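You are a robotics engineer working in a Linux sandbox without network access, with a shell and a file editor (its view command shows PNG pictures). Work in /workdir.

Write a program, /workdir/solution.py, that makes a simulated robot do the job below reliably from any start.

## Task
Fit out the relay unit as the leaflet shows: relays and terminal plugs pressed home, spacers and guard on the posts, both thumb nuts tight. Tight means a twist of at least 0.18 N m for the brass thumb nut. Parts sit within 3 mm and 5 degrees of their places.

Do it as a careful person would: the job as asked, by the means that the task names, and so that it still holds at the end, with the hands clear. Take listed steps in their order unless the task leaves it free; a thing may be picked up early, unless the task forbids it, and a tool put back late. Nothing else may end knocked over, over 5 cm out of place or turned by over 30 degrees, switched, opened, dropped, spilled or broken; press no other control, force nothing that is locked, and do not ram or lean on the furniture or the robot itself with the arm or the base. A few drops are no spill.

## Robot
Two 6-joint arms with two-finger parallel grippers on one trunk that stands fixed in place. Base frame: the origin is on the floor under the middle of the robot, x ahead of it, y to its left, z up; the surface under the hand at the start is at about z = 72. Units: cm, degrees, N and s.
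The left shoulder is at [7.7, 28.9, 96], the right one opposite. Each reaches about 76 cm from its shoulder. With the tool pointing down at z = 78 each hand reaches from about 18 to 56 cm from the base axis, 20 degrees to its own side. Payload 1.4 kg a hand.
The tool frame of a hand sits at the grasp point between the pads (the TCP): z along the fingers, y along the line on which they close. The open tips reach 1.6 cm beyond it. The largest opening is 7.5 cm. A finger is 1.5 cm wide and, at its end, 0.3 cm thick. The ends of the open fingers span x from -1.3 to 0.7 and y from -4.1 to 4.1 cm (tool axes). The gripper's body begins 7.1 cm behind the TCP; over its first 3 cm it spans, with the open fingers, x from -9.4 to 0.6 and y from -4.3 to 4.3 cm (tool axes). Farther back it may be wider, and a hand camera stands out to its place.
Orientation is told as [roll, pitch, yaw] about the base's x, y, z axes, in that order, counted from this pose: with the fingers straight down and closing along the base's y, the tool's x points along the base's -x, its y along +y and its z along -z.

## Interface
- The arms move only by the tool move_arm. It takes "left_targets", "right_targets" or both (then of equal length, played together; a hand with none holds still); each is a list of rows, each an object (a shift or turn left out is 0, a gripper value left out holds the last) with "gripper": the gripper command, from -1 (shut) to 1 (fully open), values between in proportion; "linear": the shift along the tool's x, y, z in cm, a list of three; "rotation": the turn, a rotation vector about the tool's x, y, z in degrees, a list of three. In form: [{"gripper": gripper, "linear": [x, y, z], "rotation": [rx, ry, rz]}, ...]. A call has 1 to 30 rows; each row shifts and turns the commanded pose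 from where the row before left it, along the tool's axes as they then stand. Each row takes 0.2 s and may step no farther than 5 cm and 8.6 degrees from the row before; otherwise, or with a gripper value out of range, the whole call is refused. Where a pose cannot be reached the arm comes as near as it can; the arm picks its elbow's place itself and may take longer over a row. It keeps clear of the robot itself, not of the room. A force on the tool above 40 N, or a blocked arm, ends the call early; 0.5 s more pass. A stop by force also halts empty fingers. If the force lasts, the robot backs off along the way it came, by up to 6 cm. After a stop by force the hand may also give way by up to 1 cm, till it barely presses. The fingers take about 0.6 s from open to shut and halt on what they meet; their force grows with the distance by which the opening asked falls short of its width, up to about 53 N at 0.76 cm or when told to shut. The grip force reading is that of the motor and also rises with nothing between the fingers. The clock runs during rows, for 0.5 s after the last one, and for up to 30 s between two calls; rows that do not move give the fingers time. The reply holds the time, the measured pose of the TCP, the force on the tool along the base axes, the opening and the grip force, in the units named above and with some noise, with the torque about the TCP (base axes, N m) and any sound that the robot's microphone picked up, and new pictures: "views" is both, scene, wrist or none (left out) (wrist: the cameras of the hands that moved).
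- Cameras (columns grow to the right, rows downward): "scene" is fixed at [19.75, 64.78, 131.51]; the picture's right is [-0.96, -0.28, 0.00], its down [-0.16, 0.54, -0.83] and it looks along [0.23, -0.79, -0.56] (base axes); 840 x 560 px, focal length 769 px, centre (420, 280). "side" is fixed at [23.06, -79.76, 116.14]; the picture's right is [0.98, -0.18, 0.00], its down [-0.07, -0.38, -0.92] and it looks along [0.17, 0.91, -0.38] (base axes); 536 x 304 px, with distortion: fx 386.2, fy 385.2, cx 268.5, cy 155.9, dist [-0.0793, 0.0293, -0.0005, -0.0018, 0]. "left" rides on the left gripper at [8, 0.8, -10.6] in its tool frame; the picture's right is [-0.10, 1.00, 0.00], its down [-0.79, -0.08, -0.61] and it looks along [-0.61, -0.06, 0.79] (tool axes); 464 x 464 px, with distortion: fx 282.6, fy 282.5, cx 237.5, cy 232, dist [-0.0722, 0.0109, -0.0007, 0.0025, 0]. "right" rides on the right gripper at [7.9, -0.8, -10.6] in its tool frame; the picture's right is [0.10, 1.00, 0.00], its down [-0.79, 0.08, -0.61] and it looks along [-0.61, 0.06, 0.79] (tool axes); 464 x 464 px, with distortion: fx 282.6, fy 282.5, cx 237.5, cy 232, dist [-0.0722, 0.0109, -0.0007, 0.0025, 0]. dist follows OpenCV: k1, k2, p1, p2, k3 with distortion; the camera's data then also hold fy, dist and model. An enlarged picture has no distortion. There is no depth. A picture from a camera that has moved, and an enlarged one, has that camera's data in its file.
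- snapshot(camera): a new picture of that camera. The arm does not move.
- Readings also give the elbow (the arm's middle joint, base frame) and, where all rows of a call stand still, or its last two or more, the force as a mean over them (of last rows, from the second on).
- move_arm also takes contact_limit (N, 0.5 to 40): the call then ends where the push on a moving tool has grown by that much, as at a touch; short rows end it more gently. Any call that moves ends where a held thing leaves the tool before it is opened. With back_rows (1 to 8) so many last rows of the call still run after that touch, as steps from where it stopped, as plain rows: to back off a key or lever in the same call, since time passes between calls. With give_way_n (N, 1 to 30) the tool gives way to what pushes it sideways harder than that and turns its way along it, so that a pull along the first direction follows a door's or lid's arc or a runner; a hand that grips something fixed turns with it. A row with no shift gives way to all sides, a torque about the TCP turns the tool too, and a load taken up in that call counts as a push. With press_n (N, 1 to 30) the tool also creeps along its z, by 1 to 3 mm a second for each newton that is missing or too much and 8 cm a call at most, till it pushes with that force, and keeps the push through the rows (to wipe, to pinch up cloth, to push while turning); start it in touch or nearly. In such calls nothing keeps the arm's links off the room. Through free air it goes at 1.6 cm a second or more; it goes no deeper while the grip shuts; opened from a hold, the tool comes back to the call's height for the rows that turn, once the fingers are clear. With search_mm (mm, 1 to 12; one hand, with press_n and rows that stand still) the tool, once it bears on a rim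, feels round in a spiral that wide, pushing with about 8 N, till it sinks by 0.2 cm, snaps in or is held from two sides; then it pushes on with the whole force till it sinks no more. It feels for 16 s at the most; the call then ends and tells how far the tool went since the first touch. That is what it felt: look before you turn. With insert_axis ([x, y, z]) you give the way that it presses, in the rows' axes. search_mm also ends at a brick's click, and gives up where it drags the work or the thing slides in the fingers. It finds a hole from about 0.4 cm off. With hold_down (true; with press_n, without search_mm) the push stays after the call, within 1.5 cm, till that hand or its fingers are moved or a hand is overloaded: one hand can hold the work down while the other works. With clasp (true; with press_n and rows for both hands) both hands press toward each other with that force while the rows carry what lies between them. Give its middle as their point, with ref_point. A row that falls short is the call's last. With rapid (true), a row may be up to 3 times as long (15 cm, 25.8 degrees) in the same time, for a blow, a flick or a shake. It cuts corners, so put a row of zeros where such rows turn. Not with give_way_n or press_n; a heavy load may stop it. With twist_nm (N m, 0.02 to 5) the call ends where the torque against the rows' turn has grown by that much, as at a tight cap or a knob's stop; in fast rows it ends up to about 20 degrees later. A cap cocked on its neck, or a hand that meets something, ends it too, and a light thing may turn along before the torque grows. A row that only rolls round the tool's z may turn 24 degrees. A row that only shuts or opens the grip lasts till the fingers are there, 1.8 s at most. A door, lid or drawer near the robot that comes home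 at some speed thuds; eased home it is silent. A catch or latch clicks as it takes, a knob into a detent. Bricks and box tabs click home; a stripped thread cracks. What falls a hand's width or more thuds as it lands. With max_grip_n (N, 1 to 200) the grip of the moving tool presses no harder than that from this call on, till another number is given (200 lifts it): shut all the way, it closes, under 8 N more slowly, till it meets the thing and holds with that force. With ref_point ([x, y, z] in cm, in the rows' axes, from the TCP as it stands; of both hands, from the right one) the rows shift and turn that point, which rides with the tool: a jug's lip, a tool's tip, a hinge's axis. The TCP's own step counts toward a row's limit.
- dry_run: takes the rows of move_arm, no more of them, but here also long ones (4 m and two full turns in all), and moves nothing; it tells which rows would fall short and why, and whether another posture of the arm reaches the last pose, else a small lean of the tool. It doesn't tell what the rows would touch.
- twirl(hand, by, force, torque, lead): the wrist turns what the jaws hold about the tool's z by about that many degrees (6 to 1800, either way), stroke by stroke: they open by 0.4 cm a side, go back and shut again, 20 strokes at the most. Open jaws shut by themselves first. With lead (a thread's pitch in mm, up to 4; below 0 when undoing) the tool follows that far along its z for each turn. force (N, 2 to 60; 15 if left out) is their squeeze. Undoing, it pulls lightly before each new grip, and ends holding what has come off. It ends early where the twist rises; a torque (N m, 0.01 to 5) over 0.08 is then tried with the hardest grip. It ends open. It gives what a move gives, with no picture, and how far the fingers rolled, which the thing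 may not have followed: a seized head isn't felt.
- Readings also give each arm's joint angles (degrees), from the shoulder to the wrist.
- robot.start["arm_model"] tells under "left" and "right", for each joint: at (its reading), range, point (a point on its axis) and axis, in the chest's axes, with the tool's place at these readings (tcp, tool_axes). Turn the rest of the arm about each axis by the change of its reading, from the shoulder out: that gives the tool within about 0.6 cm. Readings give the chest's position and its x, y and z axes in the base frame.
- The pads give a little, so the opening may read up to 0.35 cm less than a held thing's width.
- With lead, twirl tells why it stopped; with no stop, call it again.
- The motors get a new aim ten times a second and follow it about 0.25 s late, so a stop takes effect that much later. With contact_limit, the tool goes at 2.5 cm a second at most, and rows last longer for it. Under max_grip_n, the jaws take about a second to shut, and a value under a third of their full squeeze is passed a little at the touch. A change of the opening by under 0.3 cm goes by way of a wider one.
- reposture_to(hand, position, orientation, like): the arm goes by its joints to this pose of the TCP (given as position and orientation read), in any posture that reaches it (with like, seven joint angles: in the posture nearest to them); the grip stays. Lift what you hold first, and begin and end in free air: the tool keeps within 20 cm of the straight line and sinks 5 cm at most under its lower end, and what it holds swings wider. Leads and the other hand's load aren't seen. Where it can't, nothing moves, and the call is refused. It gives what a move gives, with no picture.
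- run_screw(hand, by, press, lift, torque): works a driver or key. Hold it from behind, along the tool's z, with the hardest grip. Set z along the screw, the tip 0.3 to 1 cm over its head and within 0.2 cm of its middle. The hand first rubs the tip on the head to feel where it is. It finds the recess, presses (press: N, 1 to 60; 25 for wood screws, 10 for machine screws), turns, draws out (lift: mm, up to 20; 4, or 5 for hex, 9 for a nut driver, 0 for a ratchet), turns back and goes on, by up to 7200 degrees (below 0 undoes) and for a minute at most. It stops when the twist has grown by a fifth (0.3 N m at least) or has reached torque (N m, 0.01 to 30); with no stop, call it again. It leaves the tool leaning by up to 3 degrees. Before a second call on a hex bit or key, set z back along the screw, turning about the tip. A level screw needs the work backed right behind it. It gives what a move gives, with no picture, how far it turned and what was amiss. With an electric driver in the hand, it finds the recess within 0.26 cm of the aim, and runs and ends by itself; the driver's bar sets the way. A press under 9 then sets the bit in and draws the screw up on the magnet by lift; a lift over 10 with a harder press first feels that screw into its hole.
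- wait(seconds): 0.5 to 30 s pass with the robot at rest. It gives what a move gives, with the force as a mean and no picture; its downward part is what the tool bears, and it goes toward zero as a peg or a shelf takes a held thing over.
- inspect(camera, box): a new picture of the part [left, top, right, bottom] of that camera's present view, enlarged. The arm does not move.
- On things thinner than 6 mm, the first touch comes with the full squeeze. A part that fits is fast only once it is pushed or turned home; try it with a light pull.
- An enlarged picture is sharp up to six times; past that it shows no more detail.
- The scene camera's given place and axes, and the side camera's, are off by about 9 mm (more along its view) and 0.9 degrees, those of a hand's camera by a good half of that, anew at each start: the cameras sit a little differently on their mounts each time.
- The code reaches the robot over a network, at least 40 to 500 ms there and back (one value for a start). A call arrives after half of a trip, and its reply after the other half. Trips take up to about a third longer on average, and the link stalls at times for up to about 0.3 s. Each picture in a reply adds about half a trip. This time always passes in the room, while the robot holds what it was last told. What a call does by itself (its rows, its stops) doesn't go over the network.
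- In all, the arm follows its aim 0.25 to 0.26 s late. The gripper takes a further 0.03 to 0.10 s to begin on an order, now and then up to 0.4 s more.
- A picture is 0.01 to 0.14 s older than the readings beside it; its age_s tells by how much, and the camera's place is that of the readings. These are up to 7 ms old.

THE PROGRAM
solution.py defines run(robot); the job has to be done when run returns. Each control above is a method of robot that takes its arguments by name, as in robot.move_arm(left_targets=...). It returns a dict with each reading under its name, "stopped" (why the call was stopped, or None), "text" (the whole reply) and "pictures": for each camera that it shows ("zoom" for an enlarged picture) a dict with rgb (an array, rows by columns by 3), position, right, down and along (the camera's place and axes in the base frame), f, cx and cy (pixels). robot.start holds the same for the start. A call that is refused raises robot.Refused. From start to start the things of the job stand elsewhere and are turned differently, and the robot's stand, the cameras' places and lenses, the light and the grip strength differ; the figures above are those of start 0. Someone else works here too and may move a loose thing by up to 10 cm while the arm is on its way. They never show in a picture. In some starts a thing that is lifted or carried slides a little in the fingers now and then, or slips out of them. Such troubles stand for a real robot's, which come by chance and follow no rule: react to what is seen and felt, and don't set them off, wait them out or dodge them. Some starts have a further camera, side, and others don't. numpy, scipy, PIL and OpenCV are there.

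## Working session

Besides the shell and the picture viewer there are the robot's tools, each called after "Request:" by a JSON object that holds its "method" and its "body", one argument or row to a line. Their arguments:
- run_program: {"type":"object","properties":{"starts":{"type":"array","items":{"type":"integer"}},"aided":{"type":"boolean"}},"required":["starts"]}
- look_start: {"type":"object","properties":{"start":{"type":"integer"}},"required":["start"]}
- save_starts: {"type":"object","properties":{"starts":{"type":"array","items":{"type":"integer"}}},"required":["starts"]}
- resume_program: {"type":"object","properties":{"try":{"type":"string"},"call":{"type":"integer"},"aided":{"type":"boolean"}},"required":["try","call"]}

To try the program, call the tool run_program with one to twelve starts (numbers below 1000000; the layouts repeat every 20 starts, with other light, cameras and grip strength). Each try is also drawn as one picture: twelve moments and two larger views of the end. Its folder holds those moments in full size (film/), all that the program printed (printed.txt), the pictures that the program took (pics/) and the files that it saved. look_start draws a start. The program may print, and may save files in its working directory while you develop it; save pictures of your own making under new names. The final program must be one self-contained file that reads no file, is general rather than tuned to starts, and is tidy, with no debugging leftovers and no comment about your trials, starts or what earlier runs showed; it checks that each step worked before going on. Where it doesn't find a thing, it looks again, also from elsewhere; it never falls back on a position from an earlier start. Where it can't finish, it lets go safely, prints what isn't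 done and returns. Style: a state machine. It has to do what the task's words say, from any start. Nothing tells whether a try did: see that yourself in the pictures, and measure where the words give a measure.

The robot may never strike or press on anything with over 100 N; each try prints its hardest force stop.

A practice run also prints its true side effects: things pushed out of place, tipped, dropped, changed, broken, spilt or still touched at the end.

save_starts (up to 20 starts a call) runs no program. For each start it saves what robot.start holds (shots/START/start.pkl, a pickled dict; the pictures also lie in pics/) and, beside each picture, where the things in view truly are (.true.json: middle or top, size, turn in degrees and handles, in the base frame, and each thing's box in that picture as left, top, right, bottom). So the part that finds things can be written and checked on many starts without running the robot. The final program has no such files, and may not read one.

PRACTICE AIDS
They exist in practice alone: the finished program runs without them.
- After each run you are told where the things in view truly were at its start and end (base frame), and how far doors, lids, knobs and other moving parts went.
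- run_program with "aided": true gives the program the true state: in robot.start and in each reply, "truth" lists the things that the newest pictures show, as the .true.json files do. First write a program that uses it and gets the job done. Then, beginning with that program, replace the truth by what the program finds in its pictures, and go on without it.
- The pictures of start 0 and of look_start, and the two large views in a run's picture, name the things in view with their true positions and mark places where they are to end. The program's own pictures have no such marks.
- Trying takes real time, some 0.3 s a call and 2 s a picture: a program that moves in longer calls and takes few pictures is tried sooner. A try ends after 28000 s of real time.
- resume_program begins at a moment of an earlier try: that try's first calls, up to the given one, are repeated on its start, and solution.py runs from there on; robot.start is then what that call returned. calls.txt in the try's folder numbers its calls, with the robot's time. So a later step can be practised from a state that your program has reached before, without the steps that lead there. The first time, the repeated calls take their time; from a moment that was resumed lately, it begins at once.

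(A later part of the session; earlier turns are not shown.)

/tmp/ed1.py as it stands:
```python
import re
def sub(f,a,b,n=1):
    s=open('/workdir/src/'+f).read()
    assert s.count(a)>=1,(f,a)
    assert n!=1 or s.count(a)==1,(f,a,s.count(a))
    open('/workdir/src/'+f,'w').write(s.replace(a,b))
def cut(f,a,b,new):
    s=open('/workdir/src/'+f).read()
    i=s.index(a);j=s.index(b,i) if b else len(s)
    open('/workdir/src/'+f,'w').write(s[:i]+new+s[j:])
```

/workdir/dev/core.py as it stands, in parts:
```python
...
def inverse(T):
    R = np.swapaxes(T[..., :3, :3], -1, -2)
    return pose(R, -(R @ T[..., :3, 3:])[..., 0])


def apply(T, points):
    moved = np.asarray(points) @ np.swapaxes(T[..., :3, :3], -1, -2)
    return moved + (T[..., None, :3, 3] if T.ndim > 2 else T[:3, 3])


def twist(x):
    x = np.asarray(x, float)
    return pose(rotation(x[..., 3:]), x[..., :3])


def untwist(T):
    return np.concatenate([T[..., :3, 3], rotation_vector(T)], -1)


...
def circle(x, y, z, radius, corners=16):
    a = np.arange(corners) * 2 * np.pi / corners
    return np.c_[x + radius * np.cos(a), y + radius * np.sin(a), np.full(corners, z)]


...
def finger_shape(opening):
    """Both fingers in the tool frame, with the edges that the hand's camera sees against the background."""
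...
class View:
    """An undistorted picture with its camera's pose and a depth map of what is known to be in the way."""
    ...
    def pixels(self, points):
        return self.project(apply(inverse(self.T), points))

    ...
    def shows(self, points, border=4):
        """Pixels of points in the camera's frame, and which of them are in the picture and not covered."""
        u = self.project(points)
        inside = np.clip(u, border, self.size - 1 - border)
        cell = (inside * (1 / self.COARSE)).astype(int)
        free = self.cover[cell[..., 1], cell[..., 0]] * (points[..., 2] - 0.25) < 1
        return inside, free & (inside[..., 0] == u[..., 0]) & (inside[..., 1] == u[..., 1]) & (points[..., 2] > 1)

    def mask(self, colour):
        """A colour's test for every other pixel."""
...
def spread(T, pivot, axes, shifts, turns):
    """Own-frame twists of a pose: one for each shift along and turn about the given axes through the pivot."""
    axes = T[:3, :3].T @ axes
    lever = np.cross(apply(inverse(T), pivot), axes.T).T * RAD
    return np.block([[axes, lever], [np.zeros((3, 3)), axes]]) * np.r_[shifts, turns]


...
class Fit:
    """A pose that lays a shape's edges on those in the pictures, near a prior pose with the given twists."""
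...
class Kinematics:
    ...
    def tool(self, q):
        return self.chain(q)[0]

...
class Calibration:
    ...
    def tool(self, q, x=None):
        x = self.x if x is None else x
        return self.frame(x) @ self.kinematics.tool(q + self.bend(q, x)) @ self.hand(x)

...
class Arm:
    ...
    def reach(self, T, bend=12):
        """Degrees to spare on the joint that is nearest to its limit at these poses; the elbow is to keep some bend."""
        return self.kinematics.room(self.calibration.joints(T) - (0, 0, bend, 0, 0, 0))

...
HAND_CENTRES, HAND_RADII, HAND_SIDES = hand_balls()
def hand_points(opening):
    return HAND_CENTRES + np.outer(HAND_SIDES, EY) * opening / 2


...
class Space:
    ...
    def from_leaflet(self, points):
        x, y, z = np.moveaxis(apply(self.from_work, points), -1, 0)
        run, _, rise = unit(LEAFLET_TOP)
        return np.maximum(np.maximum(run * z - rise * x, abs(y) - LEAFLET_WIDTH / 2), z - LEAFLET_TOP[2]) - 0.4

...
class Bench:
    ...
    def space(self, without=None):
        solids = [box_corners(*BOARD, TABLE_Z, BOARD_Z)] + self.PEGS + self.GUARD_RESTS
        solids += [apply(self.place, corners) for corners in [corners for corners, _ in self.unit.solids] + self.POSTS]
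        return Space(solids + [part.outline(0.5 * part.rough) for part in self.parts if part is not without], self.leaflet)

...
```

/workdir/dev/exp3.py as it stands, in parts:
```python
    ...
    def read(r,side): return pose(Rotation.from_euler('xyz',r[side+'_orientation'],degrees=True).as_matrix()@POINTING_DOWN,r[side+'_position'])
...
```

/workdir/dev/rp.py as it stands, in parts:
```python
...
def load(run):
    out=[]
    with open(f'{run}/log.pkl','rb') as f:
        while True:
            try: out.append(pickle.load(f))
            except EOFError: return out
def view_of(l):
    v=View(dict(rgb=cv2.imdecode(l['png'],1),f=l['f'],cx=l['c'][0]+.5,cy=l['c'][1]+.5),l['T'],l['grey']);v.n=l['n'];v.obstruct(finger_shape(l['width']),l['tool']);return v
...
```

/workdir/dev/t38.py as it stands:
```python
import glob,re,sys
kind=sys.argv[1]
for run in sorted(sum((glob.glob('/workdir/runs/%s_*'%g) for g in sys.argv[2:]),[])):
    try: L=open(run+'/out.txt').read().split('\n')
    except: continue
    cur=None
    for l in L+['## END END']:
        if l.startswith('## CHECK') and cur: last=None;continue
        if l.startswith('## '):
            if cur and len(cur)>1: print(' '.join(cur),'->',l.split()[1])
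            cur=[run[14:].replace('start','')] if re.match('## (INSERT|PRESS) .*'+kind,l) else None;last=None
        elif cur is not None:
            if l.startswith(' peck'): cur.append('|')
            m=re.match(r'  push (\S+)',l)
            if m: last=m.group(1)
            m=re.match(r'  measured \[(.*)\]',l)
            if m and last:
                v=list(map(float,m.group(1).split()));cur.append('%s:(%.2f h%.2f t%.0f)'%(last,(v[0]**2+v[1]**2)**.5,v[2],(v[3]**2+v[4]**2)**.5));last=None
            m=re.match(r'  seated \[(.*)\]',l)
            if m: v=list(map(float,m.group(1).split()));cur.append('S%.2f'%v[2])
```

```bash
cd /workdir; cut -c1-200 runs/037_start328/out.txt | grep -v '^travel' | head -90; grep -c SETBACK runs/037_*/out.txt; grep SETBACK runs/037_*/out.txt; cat dev/show.py
```

```text
## PREPARE None clock 0
pic 0 right unit [3.08 1.82 0.73 -1.71 0.53 2.16] sup 0.86 match 0.55 seen 950 surprise 2.2 cpu 0.07
pic 1 right unit [0.11 -0.25 0.04 -0.18 -0.01 -0.10] sup 0.91 match 0.55 seen 977 surprise 1.9 cpu 0.14
pic 2 UNIT NOT SEEN
pic 3 right unit [0.02 -0.09 -0.12 -0.08 0.03 -0.16] sup 0.92 match 0.59 seen 1014 surprise 1.1 cpu 0.13
pic 4 right unit [0.41 -0.74 -0.40 0.15 0.56 0.11] sup 0.94 match 0.72 seen 811 surprise 3.4 cpu 0.15
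pic 5 right unit [-0.00 -0.08 -0.23 -0.26 0.17 0.06] sup 0.88 match 0.69 seen 798 surprise 2.2 cpu 0.14
pic 6 right unit [0.36 0.16 0.06 -0.08 -0.22 0.19] sup 0.91 match 0.64 seen 881 surprise 3.1 cpu 0.14
mount False [0.00 0.00 0.00 0.00 0.00 0.00] x [-0.13 0.68 -0.17 -1.48 1.36 2.11 -0.00 0.06 0.18 0.34 0.08 0.00 -5.98 -3.03 -0.75 0.04 -0.87 -0.03]
SETBACK Setback('the fingers are not seen')
## RECOVER None clock 20
checkpoint 15 RECOVER
## PREPARE None clock 20
pic 7 right unit [0.11 -0.12 0.07 0.00 -0.11 -0.18] sup 0.86 match 0.55 seen 961 surprise 1.8 cpu 0.07
pic 8 right unit [-0.04 -0.03 -0.03 0.01 0.07 -0.04] sup 0.90 match 0.55 seen 958 surprise 0.6 cpu 0.14
pic 9 UNIT NOT SEEN
pic 10 right unit [0.07 -0.07 -0.04 -0.05 -0.01 -0.13] sup 0.90 match 0.59 seen 1013 surprise 1.2 cpu 0.16
pic 11 right unit [0.05 0.13 0.08 0.16 0.05 0.04] sup 0.90 match 0.70 seen 817 surprise 1.8 cpu 0.14
pic 12 right unit [-0.08 -0.03 -0.08 -0.03 0.07 0.02] sup 0.87 match 0.69 seen 804 surprise 1.3 cpu 0.13
pic 13 right unit [0.15 0.09 -0.02 -0.06 -0.05 0.15] sup 0.91 match 0.63 seen 881 surprise 2.1 cpu 0.16
mount False [0.00 0.00 0.00 0.00 0.00 0.00] x [-0.16 0.64 -0.28 -1.46 1.36 2.00 -0.00 0.07 0.17 0.28 0.08 0.00 -6.10 -3.00 -0.78 0.02 -0.90 -0.09]
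SETBACK Setback('the fingers are not seen')
## RECOVER None clock 40
checkpoint 29 RECOVER
## PREPARE None clock 40
pic 14 right unit [0.08 -0.14 0.04 -0.05 -0.07 -0.17] sup 0.87 match 0.54 seen 963 surprise 1.7 cpu 0.08
pic 15 right unit [0.03 0.03 0.06 0.02 -0.06 0.04] sup 0.91 match 0.56 seen 958 surprise 0.8 cpu 0.16
pic 16 UNIT NOT SEEN
pic 17 right unit [0.05 -0.03 -0.01 0.01 -0.00 -0.10] sup 0.90 match 0.58 seen 1011 surprise 0.8 cpu 0.14
pic 18 right unit [-0.03 0.10 -0.02 0.06 0.11 0.04] sup 0.91 match 0.70 seen 820 surprise 1.3 cpu 0.13
pic 19 right unit [-0.04 -0.01 -0.08 -0.02 0.04 0.04] sup 0.88 match 0.69 seen 811 surprise 1.1 cpu 0.13
pic 20 right unit [0.13 -0.04 0.00 -0.07 -0.03 0.05] sup 0.92 match 0.66 seen 839 surprise 1.7 cpu 0.12
mount False [0.00 0.00 0.00 0.00 0.00 0.00] x [-0.17 0.61 -0.29 -1.49 1.38 1.96 -0.00 0.07 0.17 0.25 -0.02 0.00 -6.13 -2.98 -0.79 0.01 -0.92 -0.11]
SETBACK Setback('the fingers are not seen')
## RECOVER None clock 58
checkpoint 43 RECOVER
## PREPARE None clock 58
pic 21 right unit [0.01 -0.08 0.02 -0.02 -0.01 -0.09] sup 0.86 match 0.56 seen 957 surprise 1.0 cpu 0.06
pic 22 right unit [0.08 0.11 0.13 0.15 -0.14 0.04] sup 0.91 match 0.54 seen 958 surprise 1.9 cpu 0.15
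pic 23 UNIT NOT SEEN
pic 24 right unit [-0.00 -0.06 -0.05 -0.04 0.04 -0.08] sup 0.90 match 0.59 seen 1012 surprise 0.9 cpu 0.14
pic 25 right unit [-0.02 0.08 -0.00 0.08 0.09 0.04] sup 0.91 match 0.70 seen 820 surprise 1.1 cpu 0.13
pic 26 right unit [0.03 0.02 -0.06 0.02 0.00 0.04] sup 0.87 match 0.68 seen 809 surprise 1.0 cpu 0.13
pic 27 right unit [0.06 -0.07 -0.11 -0.04 0.07 -0.02] sup 0.91 match 0.68 seen 837 surprise 1.9 cpu 0.12
mount False [0.00 0.00 0.00 0.00 0.00 0.00] x [-0.16 0.59 -0.24 -1.53 1.40 1.98 -0.00 0.06 0.17 0.23 -0.10 0.00 -6.11 -3.00 -0.82 -0.01 -0.95 -0.09]
SETBACK Setback('the fingers are not seen')
## RECOVER None clock 77
checkpoint 57 RECOVER
## PREPARE None clock 77
pic 28 right unit [0.02 -0.13 -0.00 -0.07 -0.00 -0.11] sup 0.85 match 0.56 seen 966 surprise 1.4 cpu 0.06
pic 29 right unit [-0.06 0.07 0.01 0.08 0.05 0.04] sup 0.89 match 0.56 seen 960 surprise 0.9 cpu 0.14
pic 30 UNIT NOT SEEN
pic 31 right unit [0.04 -0.05 -0.02 -0.02 -0.00 -0.09] sup 0.89 match 0.59 seen 1010 surprise 0.9 cpu 0.14
pic 32 right unit [0.06 0.04 0.00 0.03 0.03 0.05] sup 0.91 match 0.69 seen 818 surprise 1.0 cpu 0.12
pic 33 right unit [-0.05 -0.02 -0.05 -0.02 0.03 0.03] sup 0.89 match 0.69 seen 811 surprise 1.0 cpu 0.13
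pic 34 right unit [0.14 0.13 0.04 0.00 -0.08 0.15] sup 0.91 match 0.62 seen 881 surprise 2.5 cpu 0.13
mount False [0.00 0.00 0.00 0.00 0.00 0.00] x [-0.17 0.56 -0.33 -1.46 1.43 1.97 -0.00 0.06 0.16 0.21 -0.10 0.00 -6.16 -3.01 -0.87 -0.02 -0.97 -0.10]
SETBACK Setback('the fingers are not seen')
## RECOVER None clock 96
checkpoint 71 RECOVER
DEV LIMIT
cpu 11 wall 85
runs/037_start320/out.txt:0
runs/037_start321/out.txt:0
runs/037_start323/out.txt:0
runs/037_start324/out.txt:0
runs/037_start325/out.txt:0
runs/037_start328/out.txt:5
runs/037_start330/out.txt:0
runs/037_start331/out.txt:1
runs/037_start333/out.txt:0
runs/037_start336/out.txt:2
runs/037_start337/out.txt:0
runs/037_start338/out.txt:0
runs/037_start328/out.txt:SETBACK Setback('the fingers are not seen')
runs/037_start328/out.txt:SETBACK Setback('the fingers are not seen')
runs/037_start328/out.txt:SETBACK Setback('the fingers are not seen')
runs/037_start328/out.txt:SETBACK Setback('the fingers are not seen')
runs/037_start328/out.txt:SETBACK Setback('the fingers are not seen')
runs/037_start331/out.txt:SETBACK Setback('the fingers did not get round the spacer')
runs/037_start336/out.txt:SETBACK Setback('the right arm was held up on its way')
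runs/037_start336/out.txt:SETBACK Setback('the guard slipped out')
from dv import *
import sys
run=glob.glob('../runs/'+sys.argv[1])[0];want=[]
for a in sys.argv[2].split(','):
    want+=list(range(int(a.split('-')[0]),int(a.split('-')[-1])+1))
P={l['n']:l for l in load(run) if 'png' in l};want=[n for n in want if n in P]
cols=int(sys.argv[3]) if len(sys.argv)>3 else min(4,len(want));size=int(sys.argv[4]) if len(sys.argv)>4 else 400
sheet([cv2.imdecode(P[n]['png'],1)[:,:,::-1].copy() for n in want],cols,size,labels=want)
```

```bash
cd /workdir/dev; cat > t41.py <<'E'
exec(open('rp.py').read())
run='../runs/037_start328';L=load(run);P={l['n']:l for l in L if l['kind']=='pic'}
job=pickle.load(open(run+'/cp15.pkl','rb'))[1][0];arm=job.bench.arms[0]
views=[view_of(P[n]) for n in range(7)]
print(arm.grey,np.exp(arm.grey),arm.width)
mean = np.minimum([view.rgb for view in views], 2 * np.exp(arm.grey)).mean(0).astype(np.uint8)
view = View({'rgb': mean, 'f': views[0].f, 'cx': views[0].c[0] + 0.5, 'cy': views[0].c[1] + 0.5},arm.calibration.mount, arm.grey)
fingers = finger_shape(P[0]['width']);fingers.solids = []
twists = spread(np.eye(4), view.T[:3, 3], view.T[:3, :3], (0.4, 0.4, 0.8), [0.5] * 3)
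starts = twist(np.random.default_rng(0).normal(size=(24, 6)) @ twists.T)
fits=[Fit(fingers, [view], start, np.eye(4), twists, (20, 12, 7, 4, 3)) for start in starts]
print(np.array([f.support for f in fits]));fit=max(fits,key=lambda f:f.support);print(untwist(inverse(view.T)@inverse(fit.T)@view.T))
im=np.clip(mean.astype(float)*2,0,255).astype(np.uint8);print(im.shape)
a=im.copy()
for u in view.pixels(apply(fit.T,fingers.edge)): cv2.circle(a,tuple(int(x) for x in u),1,(255,0,0),-1)
for u in view.pixels(fingers.edge): cv2.circle(a,tuple(int(x) for x in u),1,(0,255,0),-1)
cv2.imwrite('../view/a.png',cv2.resize(np.hstack([a,views[2].rgb])[:,:,::-1],(1500,750)))
E
python3 t41.py; grep -B25 -A25 'held up' ../runs/037_start336/out.txt | cut -c1-200; grep -B22 -A25 'slipped' ../runs/037_start336/out.txt | cut -c1-200
```

```text
[4.25 4.30 4.37] [70.00 74.00 79.00] 7.5
[0.44 0.40 0.32 0.40 0.44 0.54 0.51 0.33 0.33 0.32 0.31 0.32 0.29 0.37 0.30 0.35 0.44 0.31 0.48 0.45 0.39 0.30 0.39 0.28]
[0.29 1.10 -0.08 -0.46 0.04 0.12]
(464, 464, 3)
  in hand [0.04 -0.03 -0.05 -0.06 -0.30 -0.11] sup 0.92 match 0.70 kept 0.92 | wide [0.05 -0.03 -0.08 -0.04 -0.42 -0.07] sup 0.91 match 0.70 pic 163
  measured [0.02 -0.07 -0.05 -0.48 -0.40 -0.04]
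## CHECK spacer clock 672
  unit [-0.07 -0.04 0.13] [0.01 0.12 0.25] sup 0.80 match 0.75 seen 1167 pic 164
  seated [0.05 -0.08 -0.06 -0.49 0.15 -0.02] sup 0.91 match 0.91 pic 165
## CHOOSE spacer clock 678
checkpoint 416 CHOOSE
## EXAMINE guard clock 678
travel margin 1.13 stops 2
travel margin 1.28 stops 2
travel margin 2.97 stops 2
examine guard [166, 167] [-11.30 -16.81 0.71 0.13 -0.07 1.11] sup 0.90 match 0.93 lead 0.40
## PICK guard clock 693
  total 0.8
  plan right width 3.8 tool [15.93 -15.73 90.10] at [-11.30 -16.81 0.52]
travel margin 3.57 stops 2
  pick fit [0.31 -0.13 0.01 0.48 -0.10 -0.15] sup 0.99 match 0.93 pic 168
  at grasp [0.04 -0.01 -0.01 -0.11 -0.09 0.03]
  closed 3.76 3.76
## ROUTE guard clock 708
  in hand [0.06 -0.02 -0.06 -0.05 0.00 0.21] sup 0.94 match 0.82 kept 0.89 | wide [0.06 -0.02 -0.07 -0.03 0.02 0.21] sup 0.93 match 0.82 pic 169
  route True [1.80 0.00 4.90 0.00 0.00 0.00] tool [15.70 -15.84 89.19]
## INSERT guard clock 711
checkpoint 431 INSERT
travel margin 5.40 stops 4
SETBACK Setback('the right arm was held up on its way')
## RECOVER guard clock 714
checkpoint 432 RECOVER
SETBACK Setback('the guard slipped out')
## RECOVER guard clock 717
checkpoint 434 RECOVER
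## SURVEY guard clock 720
checkpoint 437 SURVEY
travel margin 5.62 stops 2
travel margin 5.69 stops 2
travel margin 5.86 stops 2
travel margin 1.66 stops 2
travel margin 0.27 stops 2
travel margin 1.13 stops 2
travel margin 1.60 stops 2
travel margin 5.83 stops 2
travel margin 6.08 stops 2
travel margin 2.11 stops 2
travel margin 1.10 stops 2
  find unit (array([0.05, 0.12, 0.07, 0.05, 0.01, -0.09]), np.float64(0.871838980500964))
leads guard 0.76 [-6.40 -12.40 0.60]
spots guard 0.82 [-6.00 -12.50 -0.60]
spots nut 0.56 [-18.10 -15.60 -1.00] 0.58 [2.70 -29.00 -1.40]
spots nut 0.56 [-18.10 -15.60 -1.00]
## CHOOSE guard clock 757
checkpoint 458 CHOOSE
checkpoint 416 CHOOSE
## EXAMINE guard clock 678
travel margin 1.13 stops 2
travel margin 1.28 stops 2
travel margin 2.97 stops 2
examine guard [166, 167] [-11.30 -16.81 0.71 0.13 -0.07 1.11] sup 0.90 match 0.93 lead 0.40
## PICK guard clock 693
  total 0.8
  plan right width 3.8 tool [15.93 -15.73 90.10] at [-11.30 -16.81 0.52]
travel margin 3.57 stops 2
  pick fit [0.31 -0.13 0.01 0.48 -0.10 -0.15] sup 0.99 match 0.93 pic 168
  at grasp [0.04 -0.01 -0.01 -0.11 -0.09 0.03]
  closed 3.76 3.76
## ROUTE guard clock 708
  in hand [0.06 -0.02 -0.06 -0.05 0.00 0.21] sup 0.94 match 0.82 kept 0.89 | wide [0.06 -0.02 -0.07 -0.03 0.02 0.21] sup 0.93 match 0.82 pic 169
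  route True [1.80 0.00 4.90 0.00 0.00 0.00] tool [15.70 -15.84 89.19]
## INSERT guard clock 711
checkpoint 431 INSERT
travel margin 5.40 stops 4
SETBACK Setback('the right arm was held up on its way')
## RECOVER guard clock 714
checkpoint 432 RECOVER
SETBACK Setback('the guard slipped out')
## RECOVER guard clock 717
checkpoint 434 RECOVER
## SURVEY guard clock 720
checkpoint 437 SURVEY
travel margin 5.62 stops 2
travel margin 5.69 stops 2
travel margin 5.86 stops 2
travel margin 1.66 stops 2
travel margin 0.27 stops 2
travel margin 1.13 stops 2
travel margin 1.60 stops 2
travel margin 5.83 stops 2
travel margin 6.08 stops 2
travel margin 2.11 stops 2
travel margin 1.10 stops 2
  find unit (array([0.05, 0.12, 0.07, 0.05, 0.01, -0.09]), np.float64(0.871838980500964))
leads guard 0.76 [-6.40 -12.40 0.60]
spots guard 0.82 [-6.00 -12.50 -0.60]
spots nut 0.56 [-18.10 -15.60 -1.00] 0.58 [2.70 -29.00 -1.40]
spots nut 0.56 [-18.10 -15.60 -1.00]
## CHOOSE guard clock 757
checkpoint 458 CHOOSE
## EXAMINE guard clock 757
travel margin 1.13 stops 2
travel margin 1.45 stops 2
```

View /workdir/view/a.png

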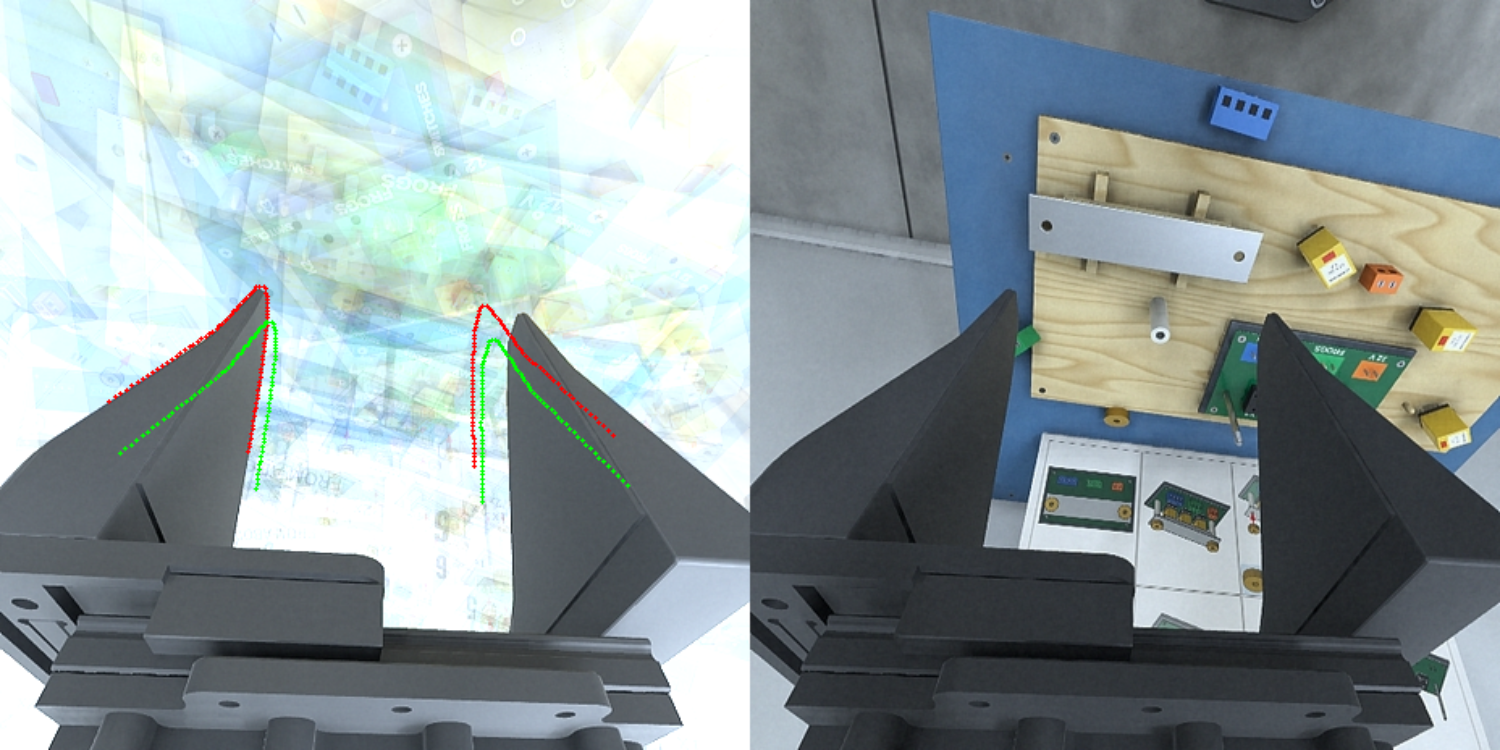

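```bash
cd /workdir/dev; python3 - <<'E'
import glob,re,numpy as np
M={}
for f in glob.glob('../runs/0[1-3]*/out.txt'):
    for i,l in enumerate([l for l in open(f) if l.startswith('mount True')][:2]):
        M[f.split('start')[1].split('/')[0],i]=list(map(float,re.search(r'\[(.*?)\]',l).group(1).split()))
A=np.array(list(M.values()));print(len(A),A.mean(0).round(2),A.std(0).round(2),A.min(0),A.max(0))
E
cat > t41.py <<'E'
exec(open('rp.py').read())
run='../runs/037_start328';L=load(run);P={l['n']:l for l in L if l['kind']=='pic'}
job=pickle.load(open(run+'/cp15.pkl','rb'))[1][0];arm=job.bench.arms[0]
views=[view_of(P[n]) for n in range(7)]
mean = np.minimum([view.rgb for view in views], 2 * np.exp(arm.grey)).mean(0).astype(np.uint8)
view = View({'rgb': mean, 'f': views[0].f, 'cx': views[0].c[0] + 0.5, 'cy': views[0].c[1] + 0.5},arm.calibration.mount, arm.grey)
fingers = finger_shape(P[0]['width']);fingers.solids = []
twists = spread(np.eye(4), view.T[:3, 3], view.T[:3, :3], (0.4, 0.4, 0.8), [0.5] * 3)
for s in (1,2,3):
    t=time.time()
    starts = twist(np.random.default_rng(0).normal(size=(200, 6))*(s,s,s,1,1,1) @ twists.T)
    fits=[Fit(fingers, [view], start, np.eye(4), twists, (20, 12, 7, 4, 3)) for start in starts]
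    fit=max(fits,key=lambda f:f.support);print(s,fit.support,sum(f.support>.7 for f in fits),untwist(inverse(view.T)@inverse(fit.T)@view.T),time.time()-t)
E
python3 t41.py
```

```text
183 [ 0.01 -0.04  0.15  0.35 -0.03 -0.03] [0.3  0.34 0.58 0.25 0.18 0.26] [-0.87 -0.79 -1.49 -0.26 -0.45 -0.8 ] [0.87 0.86 1.74 0.94 0.7  0.7 ]
1 1.0 14 [-0.26 0.80 2.06 0.42 -0.08 -0.11] 1.3465709686279297
2 1.0 20 [-0.26 0.80 2.06 0.42 -0.08 -0.11] 1.3577890396118164
3 1.0 19 [-0.26 0.80 2.06 0.42 -0.08 -0.11] 1.4736194610595703
```

```bash
cd /workdir; python3 - <<'E'
exec(open('/tmp/ed1.py').read())
sub('e_arm.py','''        starts = twist(np.random.default_rng(0).normal(size=(24, 6)) @ twists.T)
''','''        starts = twist(np.random.default_rng().normal(size=(200, 6)) * (2, 2, 2, 1, 1, 1) @ twists.T)
''')
E
grep -v '^travel\|^  unit' runs/037_start331/out.txt | grep -B10 -A22 'SETBACK' | cut -c1-170; python3 dev/t38.py spacer 037; python3 dev/t38.py guard 037; cd dev; cat t28.py; python3 t28.py '037*' 2>&1 | tail -15
```

```text
  seated [0.02 0.15 -0.14 0.34 0.11 -0.11] sup 0.99 match 0.90 pic 143
## CHOOSE spacer clock 607
checkpoint 370 CHOOSE
## EXAMINE spacer clock 607
examine spacer [144, 145] [14.59 21.52 -2.37 -0.24 0.01 -2.93] sup 0.95 match 0.93 lead 1.91
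## PICK spacer clock 622
  total 4.1
  plan left width 1.4 tool [0.00 -0.00 75.00] at [14.59 21.53 0.49]
  pick fit [0.49 0.06 -0.33 -0.11 0.23 -0.02] sup 0.78 match 0.89 pic 146
  at grasp [-0.02 0.24 0.73 -0.82 0.23 0.10]
SETBACK Setback('the fingers did not get round the spacer')
## RECOVER spacer clock 642
checkpoint 381 RECOVER
## CHOOSE spacer clock 646
checkpoint 384 CHOOSE
## EXAMINE spacer clock 646
opens late -0.19373815068753547 0.19229355299976547
examine spacer [147, 148] [14.58 21.48 -2.36 -0.11 0.04 -4.39] sup 0.95 match 0.92 lead 1.72
## PICK spacer clock 658
  total 7.6
  plan left width 1.4 tool [-19.61 -47.34 -42.05] at [14.58 21.49 0.49]
  pick fit [-0.02 -0.17 -0.49 -0.56 0.05 -0.65] sup 0.94 match 0.95 pic 149
  at grasp [0.00 -0.09 -0.01 0.07 0.24 0.05]
  closed 1.27 1.424
## ROUTE spacer clock 682
  in hand [-0.09 -0.02 -0.03 -0.10 -0.59 0.11] sup 1.00 match 0.53 kept 0.75 | wide [-0.09 -0.02 -0.04 -0.10 -0.67 0.11] sup 1.00 match 0.53 pic 150
  route False [-14.17 -1.86 -1.06 0.00 0.00 -60.00] tool [-44.90 -34.25 -97.60]
## PUT_DOWN spacer clock 687
## EXAMINE spacer clock 704
examine spacer [151, 152] [-13.80 -1.98 3.58 138.89 114.00 -0.02] sup 0.77 match 0.87 lead 1.66
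## PICK spacer clock 713
  total 1.2
  plan left width 1.4 tool [-12.52 -17.66 -70.47] at [-13.79 -1.99 1.13]
037_320 | 5.55:(0.05 h5.75 t0) 4.30:(0.08 h4.86 t0) -0.30:(0.08 h-0.05 t1) S-0.04 -> CHOOSE
037_320 | 5.55:(0.06 h5.96 t1) 4.30:(0.08 h4.60 t1) -0.30:(0.12 h-0.01 t1) S-0.07 -> CHOOSE
037_321 | 5.55:(0.09 h6.29 t0) | 5.55:(0.13 h5.58 t0) 4.30:(0.08 h4.49 t0) -0.30:(0.10 h-0.13 t0) S-0.13 -> CHOOSE
037_321 | 5.55:(0.05 h5.72 t0) 4.30:(0.07 h4.43 t0) -0.30:(0.06 h0.05 t1) S0.01 -> CHOOSE
037_323 | 5.55:(0.26 h6.32 t0) | 5.55:(0.08 h5.70 t0) 4.30:(0.12 h5.13 t0) 0.30:(0.12 h4.21 t0) -0.30:(0.13 h-0.13 t0) S-0.17 -> CHOOSE
037_323 | 5.55:(0.09 h5.76 t0) 4.30:(0.10 h5.11 t0) 0.30:(0.09 h4.35 t0) -0.30:(0.12 h-0.08 t1) S-0.07 -> CHOOSE
037_324 | 5.55:(0.02 h5.62 t0) 4.30:(0.09 h5.16 t1) 0.30:(0.11 h4.36 t0) -0.30:(0.11 h0.06 t1) S-0.07 -> CHOOSE
037_324 | 5.55:(0.02 h5.54 t0) 4.30:(0.08 h4.59 t0) -0.30:(0.04 h-0.02 t1) S-0.07 -> CHOOSE
037_325 | 5.55:(0.06 h5.90 t0) 4.30:(0.04 h5.15 t0) 0.30:(0.07 h4.22 t0) -0.30:(0.11 h-0.05 t1) S-0.11 -> CHOOSE
037_325 | 5.55:(0.35 h6.41 t1) | 5.55:(0.29 h6.42 t1) | 5.55:(0.24 h6.41 t1) | 5.55:(0.24 h6.42 t1) | 5.55:(0.09 h6.07 t0) | 5.55:(0.05 h5.73 t0) 4.30:(0.06 h4.42 t0) -0.30:(0.04 h-0.08 t0) S-0.08 -> CHOOSE
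037_330 | 5.55:(0.04 h5.60 t0) 4.30:(0.04 h4.40 t0) -0.30:(0.11 h-0.04 t1) S-0.00 -> CHOOSE
037_330 | 5.55:(0.07 h5.61 t0) 4.30:(0.06 h4.50 t0) -0.30:(0.10 h0.05 t0) S-0.09 -> CHOOSE
037_331 | 5.55:(0.07 h5.62 t0) 4.30:(0.10 h4.40 t0) -0.30:(0.16 h-0.14 t0) S-0.14 -> CHOOSE
037_331 | 5.55:(0.02 h5.55 t0) 4.30:(0.06 h4.24 t0) -0.30:(0.03 h-0.07 t1) S-0.09 -> CHOOSE
037_333 | 5.55:(0.06 h5.62 t0) 4.30:(0.06 h5.10 t0) 0.30:(0.08 h4.22 t0) -0.30:(0.04 h-0.10 t0) S-0.11 -> CHOOSE
037_333 | 5.55:(0.08 h5.55 t0) 4.30:(0.04 h5.20 t0) 0.30:(0.03 h3.99 t0) -0.30:(0.02 h-0.05 t0) S-0.06 -> CHOOSE
037_336 | 5.55:(0.02 h5.54 t0) 4.30:(0.08 h5.13 t0) 0.30:(0.02 h4.06 t0) -0.30:(0.08 h-0.12 t0) S-0.17 -> CHOOSE
037_336 | 5.55:(0.11 h5.54 t0) 4.30:(0.12 h5.14 t0) 0.30:(0.04 h4.17 t0) -0.30:(0.07 h-0.05 t1) S-0.06 -> CHOOSE
037_337 | 5.55:(0.04 h5.56 t0) 4.30:(0.06 h4.38 t0) -0.30:(0.13 h-0.12 t0) S-0.16 -> CHOOSE
037_337 | 5.55:(0.11 h5.60 t0) 4.30:(0.17 h5.14 t0) 0.30:(0.18 h5.16 t0) 0.30:(0.16 h4.16 t0) -0.30:(0.17 h-0.10 t0) S-0.15 -> CHOOSE
037_338 | 5.55:(0.08 h6.09 t0) | 5.55:(0.11 h5.77 t0) 4.30:(0.16 h5.10 t0) 0.30:(0.01 h4.40 t0) -0.30:(0.11 h-0.03 t0) S-0.16 -> CHOOSE
037_338 | 5.55:(0.05 h5.67 t0) 4.30:(0.09 h5.09 t0) 0.30:(0.07 h4.21 t0) -0.30:(0.18 h-0.12 t0) S-0.16 -> CHOOSE
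037_320 | 0.90:(0.02 h1.01 t0) -0.35:(0.02 h0.46 t0) 0.30:(0.06 h0.05 t0) -0.30:(0.06 h0.04 t1) S0.00 -> CHOOSE
037_321 | 0.90:(0.08 h1.03 t0) -0.35:(0.14 h0.43 t0) 0.30:(0.14 h0.42 t1) 0.30:(0.10 h0.01 t0) -0.30:(0.08 h0.01 t0) S-0.01 -> CHOOSE
037_323 | 0.90:(0.07 h0.87 t0) -0.35:(0.15 h0.47 t0) 0.30:(0.16 h0.47 t0) 0.30:(0.09 h0.47 t0) 0.30:(0.07 h0.05 t0) -0.30:(0.09 h0.07 t0) S0.07 -> CHOOSE
037_324 | 0.90:(0.11 h0.85 t0) -0.35:(0.11 h0.04 t0) -0.30:(0.10 h0.04 t0) S0.07 -> CHOOSE
037_325 | 0.90:(0.07 h1.22 t0) -0.35:(0.09 h0.48 t0) 0.30:(0.10 h0.05 t0) -0.30:(0.10 h0.11 t0) S0.06 -> CHOOSE
037_330 | 0.90:(0.06 h0.86 t0) -0.35:(0.04 h0.51 t0) 0.30:(0.09 h0.07 t0) -0.30:(0.06 h0.07 t1) S0.12 -> CHOOSE
037_331 | 0.90:(0.07 h0.80 t0) -0.35:(0.04 h0.06 t0) -0.30:(0.05 h0.06 t0) S0.09 -> CHOOSE
037_333 | 0.90:(0.10 h1.22 t0) -0.35:(0.11 h0.41 t1) 0.30:(0.08 h0.07 t0) -0.30:(0.11 h0.06 t0) S0.04 -> CHOOSE
037_336 | 0.90:(0.04 h0.75 t0) -0.35:(0.12 h0.44 t0) 0.30:(0.12 h0.45 t0) 0.30:(0.08 h0.01 t0) -0.30:(0.08 h0.02 t0) S0.04 -> CHOOSE
037_337 | 0.90:(0.12 h1.59 t0) | 0.90:(0.04 h1.04 t0) -0.35:(0.09 h0.46 t0) 0.30:(0.09 h0.46 t1) 0.30:(0.02 h0.46 t0) 0.30:(0.08 h0.04 t0) -0.30:(0.04 h0.06 t0) S0.03 -> CHOOSE
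037_338 | 0.90:(0.06 h1.17 t0) -0.35:(0.11 h0.46 t0) 0.30:(0.11 h0.46 t1) 0.30:(0.09 h0.46 t0) 0.30:(0.08 h0.07 t0) -0.30:(0.09 h0.05 t0) S0.05 -> CHOOSE
import pickle,glob,sys,collections,re,numpy as np
for run in sorted(glob.glob('../runs/'+sys.argv[1])):
    H=collections.Counter();F=0
    with open(run+'/log.pkl','rb') as f:
        while True:
            try: l=pickle.load(f)
            except EOFError: break
            if l['kind']=='move':
                if l['heard']: H[re.sub(r'[\d.]+','',l['heard'])[:60]]+=1
                F=max(F,np.linalg.norm(l['F']))
    txt=open(run+'/out.txt').read()
    print(run[8:],dict(H),'maxF %.0f'%F,'pecks',txt.count(' peck'),'putdowns',txt.count('## PUT_DOWN'),'surveys',txt.count('## SURVEY'),'press',txt.count('## PRESS'))
037_start320 {'heard: snap': 6} maxF 15 pecks 11 putdowns 2 surveys 1 press 0
037_start321 {'heard: snap': 6} maxF 15 pecks 16 putdowns 5 surveys 0 press 0
037_start323 {'heard: snap': 6} maxF 15 pecks 14 putdowns 5 surveys 0 press 0
037_start324 {'heard: snap': 6} maxF 17 pecks 13 putdowns 0 surveys 0 press 0
037_start325 {'heard: snap': 6} maxF 16 pecks 21 putdowns 2 surveys 0 press 0
037_start328 {} maxF 16 pecks 0 putdowns 0 surveys 0 press 0
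037_start330 {'heard: snap': 6} maxF 15 pecks 12 putdowns 6 surveys 1 press 0
037_start331 {'heard: snap': 6} maxF 15 pecks 13 putdowns 3 surveys 0 press 0
037_start333 {'heard: snap': 6} maxF 14 pecks 13 putdowns 1 surveys 0 press 0
037_start336 {'heard: snap': 6} maxF 15 pecks 12 putdowns 1 surveys 1 press 0
037_start337 {'heard: snap': 6} maxF 15 pecks 13 putdowns 0 surveys 0 press 0
037_start338 {'heard: snap': 6} maxF 15 pecks 12 putdowns 5 surveys 4 press 0
```

```bash
cd /workdir/dev; cat > t42.py <<'E'
exec(open('rp.py').read())
run='../runs/'+sys.argv[1];cp=int(sys.argv[2]);t0,t1=map(float,sys.argv[3:5])
job=pickle.load(open(f'{run}/cp{cp}.pkl','rb'))[1][0];b=job.bench;A={a.side:a for a in b.arms};sp=b.space()
for l in load(run):
    if l['kind']=='move' and t0<=l['clock']<=t1:
        a=A[l['side']];T=a.calibration.tool(l['q']);g=a.calibration.tool(l['goal'])
        print(l['clock'],l['side'],len(l['rows']),T[:3,3],'miss',(T-g)[:3,3],'dq',l['q']-l['goal'],'F',np.array(l['F']),'w',l['width'],'leaf %.2f'%(sp.from_leaflet(apply(T,hand_points(l['width'])))-HAND_RADII).min(),'room %.1f'%a.reach(T),l['ok'])
E
python3 t42.py 037_start331 370 607 650; grep -v '^travel\|^  unit' ../runs/037_start338/out.txt | grep -A6 '## SURVEY' | cut -c1-200;  grep -v '^travel\|^  unit' ../runs/037_start338/out.txt | grep -B3 '## SURVEY' | cut -c1-200
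```

```text
613.9 right 26 [-16.78 -47.00 25.96] miss [0.15 -0.03 0.19] dq [-0.15 -0.26 -0.75 0.40 0.41 -0.25] F [0.10 1.10 -0.20] w 7.46 leaf 26.48 room 7.6 True
618.0 left 17 [11.69 25.28 8.79] miss [0.07 0.10 -0.11] dq [0.11 -0.21 -0.11 -0.09 0.00 0.18] F [-8.80 -0.70 -0.70] w 7.46 leaf 1.97 room 48.8 True
622.3 left 16 [7.67 18.56 11.76] miss [-0.01 0.07 -0.02] dq [0.15 -0.11 -0.16 0.20 -0.20 0.12] F [-4.10 0.70 -0.30] w 7.46 leaf 1.22 room 53.6 True
631.3 left 18 [14.54 21.20 6.25] miss [-0.00 -0.14 0.11] dq [-0.18 0.55 0.81 -0.51 0.07 -0.06] F [-12.90 -0.40 -0.90] w 7.46 leaf -0.34 room 10.0 True
634.6 left 1 [14.32 21.24 5.70] miss [-0.22 0.01 -0.53] dq [0.12 -0.63 0.07 0.12 -0.31 -0.17] F [-12.80 -1.50 0.10] w 2.88 leaf 0.33 room 9.9 True
637.1 left 9 [15.14 21.29 4.70] miss [0.09 -0.12 -0.01] dq [-0.12 0.67 1.35 -1.09 0.00 -0.33] F [-0.80 0.30 0.00] w 2.38 leaf 0.25 room 5.6 True
639.7 left 9 [14.98 21.43 3.05] miss [-0.07 0.03 -0.11] dq [0.13 -0.31 -0.30 0.31 -0.28 -0.19] F [-4.60 0.20 1.20] w 2.38 leaf -0.22 room 6.6 True
641.5 left 4 [14.82 21.49 2.08] miss [-0.23 0.08 -0.73] dq [0.09 -1.20 -0.69 0.35 0.01 0.19] F [12.90 0.30 -2.40] w 2.38 leaf -0.45 room 6.7 True
642.7 left 1 [14.76 21.47 2.18] miss [-0.06 -0.02 0.10] dq [-0.00 0.10 -0.02 0.24 -0.06 -0.00] F [-11.00 0.00 -0.80] w 2.38 leaf -0.39 room 6.7 True
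643.8 left 1 [15.02 21.47 2.32] miss [0.20 -0.02 0.24] dq [-0.02 -0.34 -1.26 0.60 -0.01 -0.02] F [-4.10 0.90 0.60] w 3.26 leaf -0.47 room 5.5 True
645.6 left 5 [15.02 21.37 4.49] miss [0.00 -0.09 0.17] dq [-0.18 0.82 1.21 -0.67 0.21 0.03] F [5.00 0.80 -0.50] w 3.26 leaf 0.19 room 3.3 True
## SURVEY relay clock 250
checkpoint 155 SURVEY
  find unit (array([0.08, -0.12, 0.15, -0.23, 0.01, -0.02]), np.float64(0.9254965917395168))
leads relay 
spots guard 0.93 [-10.00 -16.40 0.60] -0.06 [-22.50 0.30 0.60]
spots guard -0.06 [-22.50 0.30 0.60]
spots relay 0.09 [-7.50 -28.90 -0.90] 0.07 [-19.30 17.80 -0.20] 0.04 [-19.40 17.90 -0.10] -0.34 [-18.30 2.60 -0.00]
--
## SURVEY relay clock 298
checkpoint 180 SURVEY
  find unit (array([-0.10, 0.01, -0.09, -0.05, 0.09, -0.12]), np.float64(0.8961168462712744))
leads relay 
spots guard 0.91 [-9.80 -16.70 -0.50] -0.02 [-31.10 -1.50 -0.60]
spots guard -0.02 [-31.10 -1.50 -0.60]
spots relay -0.18 [-18.40 0.90 0.10] -0.36 [-7.90 -28.50 -1.30] -0.06 [-19.90 17.30 -1.20]
--
## SURVEY relay clock 334
checkpoint 201 SURVEY
  find unit (array([0.11, -0.07, 0.02, -0.12, -0.02, -0.01]), np.float64(0.9300184008546278))
leads relay 0.02 [1.80 -1.90 5.10] -0.02 [1.60 -2.10 5.30]
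spots guard 0.92 [-10.00 -16.20 0.50] -0.15 [-21.60 -3.70 -0.80]
spots guard -0.15 [-21.60 -3.70 -0.80]
spots relay 0.44 [-19.50 18.10 -0.70] -0.32 [-22.20 2.40 -0.00] -0.46 [-6.70 -29.20 -1.50]
--
## SURVEY green plug clock 615
checkpoint 360 SURVEY
  find unit (array([0.14, -0.14, 0.14, -0.15, -0.04, 0.01]), np.float64(0.9234475223852749))
leads green plug 0.75 [-2.90 0.60 0.90] 0.49 [0.10 -6.20 0.30] 0.44 [-0.50 -5.20 0.70] 0.39 [0.10 6.40 0.60] 0.38 [-0.20 5.60 0.60] 0.37 [0.30 6.40 0.60]
spots guard 0.92 [-9.90 -16.30 0.60] -0.08 [-23.30 -0.30 0.60]
spots guard -0.08 [-23.30 -0.30 0.60]
spots green plug 0.41 [-12.90 -2.90 -0.10]
  seated [0.00 0.05 0.07 -0.06 0.15 0.03] sup 0.87 match 0.84 pic 53
## CHOOSE relay clock 250
checkpoint 155 CHOOSE
## SURVEY relay clock 250
--
checkpoint 176 CHOOSE
## EXAMINE relay clock 286
examine relay [64, 65] [-8.33 -29.65 -2.16 3.50 68.14 15.65] sup 0.13 match -0.18 lead -0.11
## SURVEY relay clock 298
--
spots spacer 0.15 [-16.20 24.40 -1.40] 0.14 [11.70 24.40 -1.40] 0.14 [-4.00 24.40 -1.30] 0.14 [-19.20 24.20 -1.10] 0.13 [-12.10 24.40 -1.20] 0.14 [-9.10 24.50 -1.40]
## CHOOSE relay clock 334
checkpoint 201 CHOOSE
## SURVEY relay clock 334
--
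checkpoint 356 CHOOSE
## EXAMINE green plug clock 607
examine green plug [128, 129] [-7.39 1.60 1.62 -121.57 7.20 -64.45] sup 0.00 match 0.00 lead 0.00
## SURVEY green plug clock 615
```

```bash
cd /workdir/dev; cat > t43.py <<'E'
exec(open('rp.py').read())
run='../runs/'+sys.argv[1];pt=np.array(eval(sys.argv[2]),float);ns=eval(sys.argv[3])
P={l['n']:l for l in load(run) if l['kind']=='pic'};ims=[]
for n in ns:
    if n not in P: continue
    v=view_of(P[n]);u,seen=v.shows(apply(inverse(v.T),pt))
    w=v.pixels(pt)
    if (w>0).all() and (w<v.size).all():
        im=cv2.getRectSubPix(v.rgb,(80,80),tuple(map(float,w)));im=cv2.resize(im,(200,200),interpolation=cv2.INTER_CUBIC)
        m=cv2.getRectSubPix(cv2.resize(v.mask(sys.argv[4]).astype(np.float32),None,fx=2,fy=2),(80,80),tuple(map(float,w)));m=cv2.resize(((m+1)*127).astype(np.uint8),(200,200))
        cv2.putText(im,f'{n} {bool(seen)}',(3,15),0,.5,(255,0,0));ims.append(np.vstack([im,np.dstack([m]*3)]))
while len(ims)%8: ims.append(0*ims[0])
cv2.imwrite('../view/a.png',np.vstack([np.hstack(ims[i:i+8]) for i in range(0,len(ims),8)])[:,:,::-1])
E
python3 t43.py 037_start338 '(-19.4,18,-0.5)' '[*range(14),*range(54,90)]' yellow; grep '^spots relay\|^examine relay' ../runs/037_start338/out.txt | cut -c1-250
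```

```text
spots relay 0.24 [9.00 15.40 -0.60] 0.36 [-5.80 17.10 1.00] -0.03 [-19.70 17.60 -0.70] -0.00 [-7.70 -28.70 -1.30] -0.35 [-18.80 2.00 -1.30]
spots relay 0.24 [9.00 15.40 -0.60] -0.03 [-19.70 17.60 -0.70] -0.00 [-7.70 -28.70 -1.30] -0.35 [-18.80 2.00 -1.30]
spots relay -0.03 [-19.70 17.60 -0.70] -0.00 [-7.70 -28.70 -1.30] -0.35 [-18.80 2.00 -1.30]
examine relay [14, 15] [-5.74 17.12 -0.57 -0.15 0.19 73.72] sup 0.95 match 0.79 lead 1.77
examine relay [30, 31] [7.54 15.42 -0.74 124.91 -4.48 124.67] sup 0.90 match 0.69 lead 0.17
examine relay [34, 35] [-11.12 14.32 0.02 -90.37 -52.54 -90.83] sup 0.86 match 0.83 lead 0.21
examine relay [38, 39] [-10.46 15.08 -0.55 -0.51 0.58 119.82] sup 0.94 match 0.75 lead 1.72
spots relay 0.09 [-7.50 -28.90 -0.90] 0.07 [-19.30 17.80 -0.20] 0.04 [-19.40 17.90 -0.10] -0.34 [-18.30 2.60 -0.00]
spots relay 0.07 [-19.30 17.80 -0.20] 0.04 [-19.40 17.90 -0.10] -0.34 [-18.30 2.60 -0.00]
examine relay [64, 65] [-8.33 -29.65 -2.16 3.50 68.14 15.65] sup 0.13 match -0.18 lead -0.11
spots relay -0.18 [-18.40 0.90 0.10] -0.36 [-7.90 -28.50 -1.30] -0.06 [-19.90 17.30 -1.20]
spots relay 0.44 [-19.50 18.10 -0.70] -0.32 [-22.20 2.40 -0.00] -0.46 [-6.70 -29.20 -1.50]
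spots relay -0.32 [-22.20 2.40 -0.00] -0.46 [-6.70 -29.20 -1.50]
examine relay [86, 87] [-17.85 17.69 -0.54 62.77 -93.28 -81.24] sup 0.95 match 0.35 lead 0.13
examine relay [90, 91] [-14.22 13.08 -0.27 29.28 110.67 110.17] sup 0.86 match 0.82 lead 0.21
examine relay [94, 95] [-10.43 15.16 -0.61 -0.33 0.03 29.89] sup 0.94 match 0.76 lead 1.73
```

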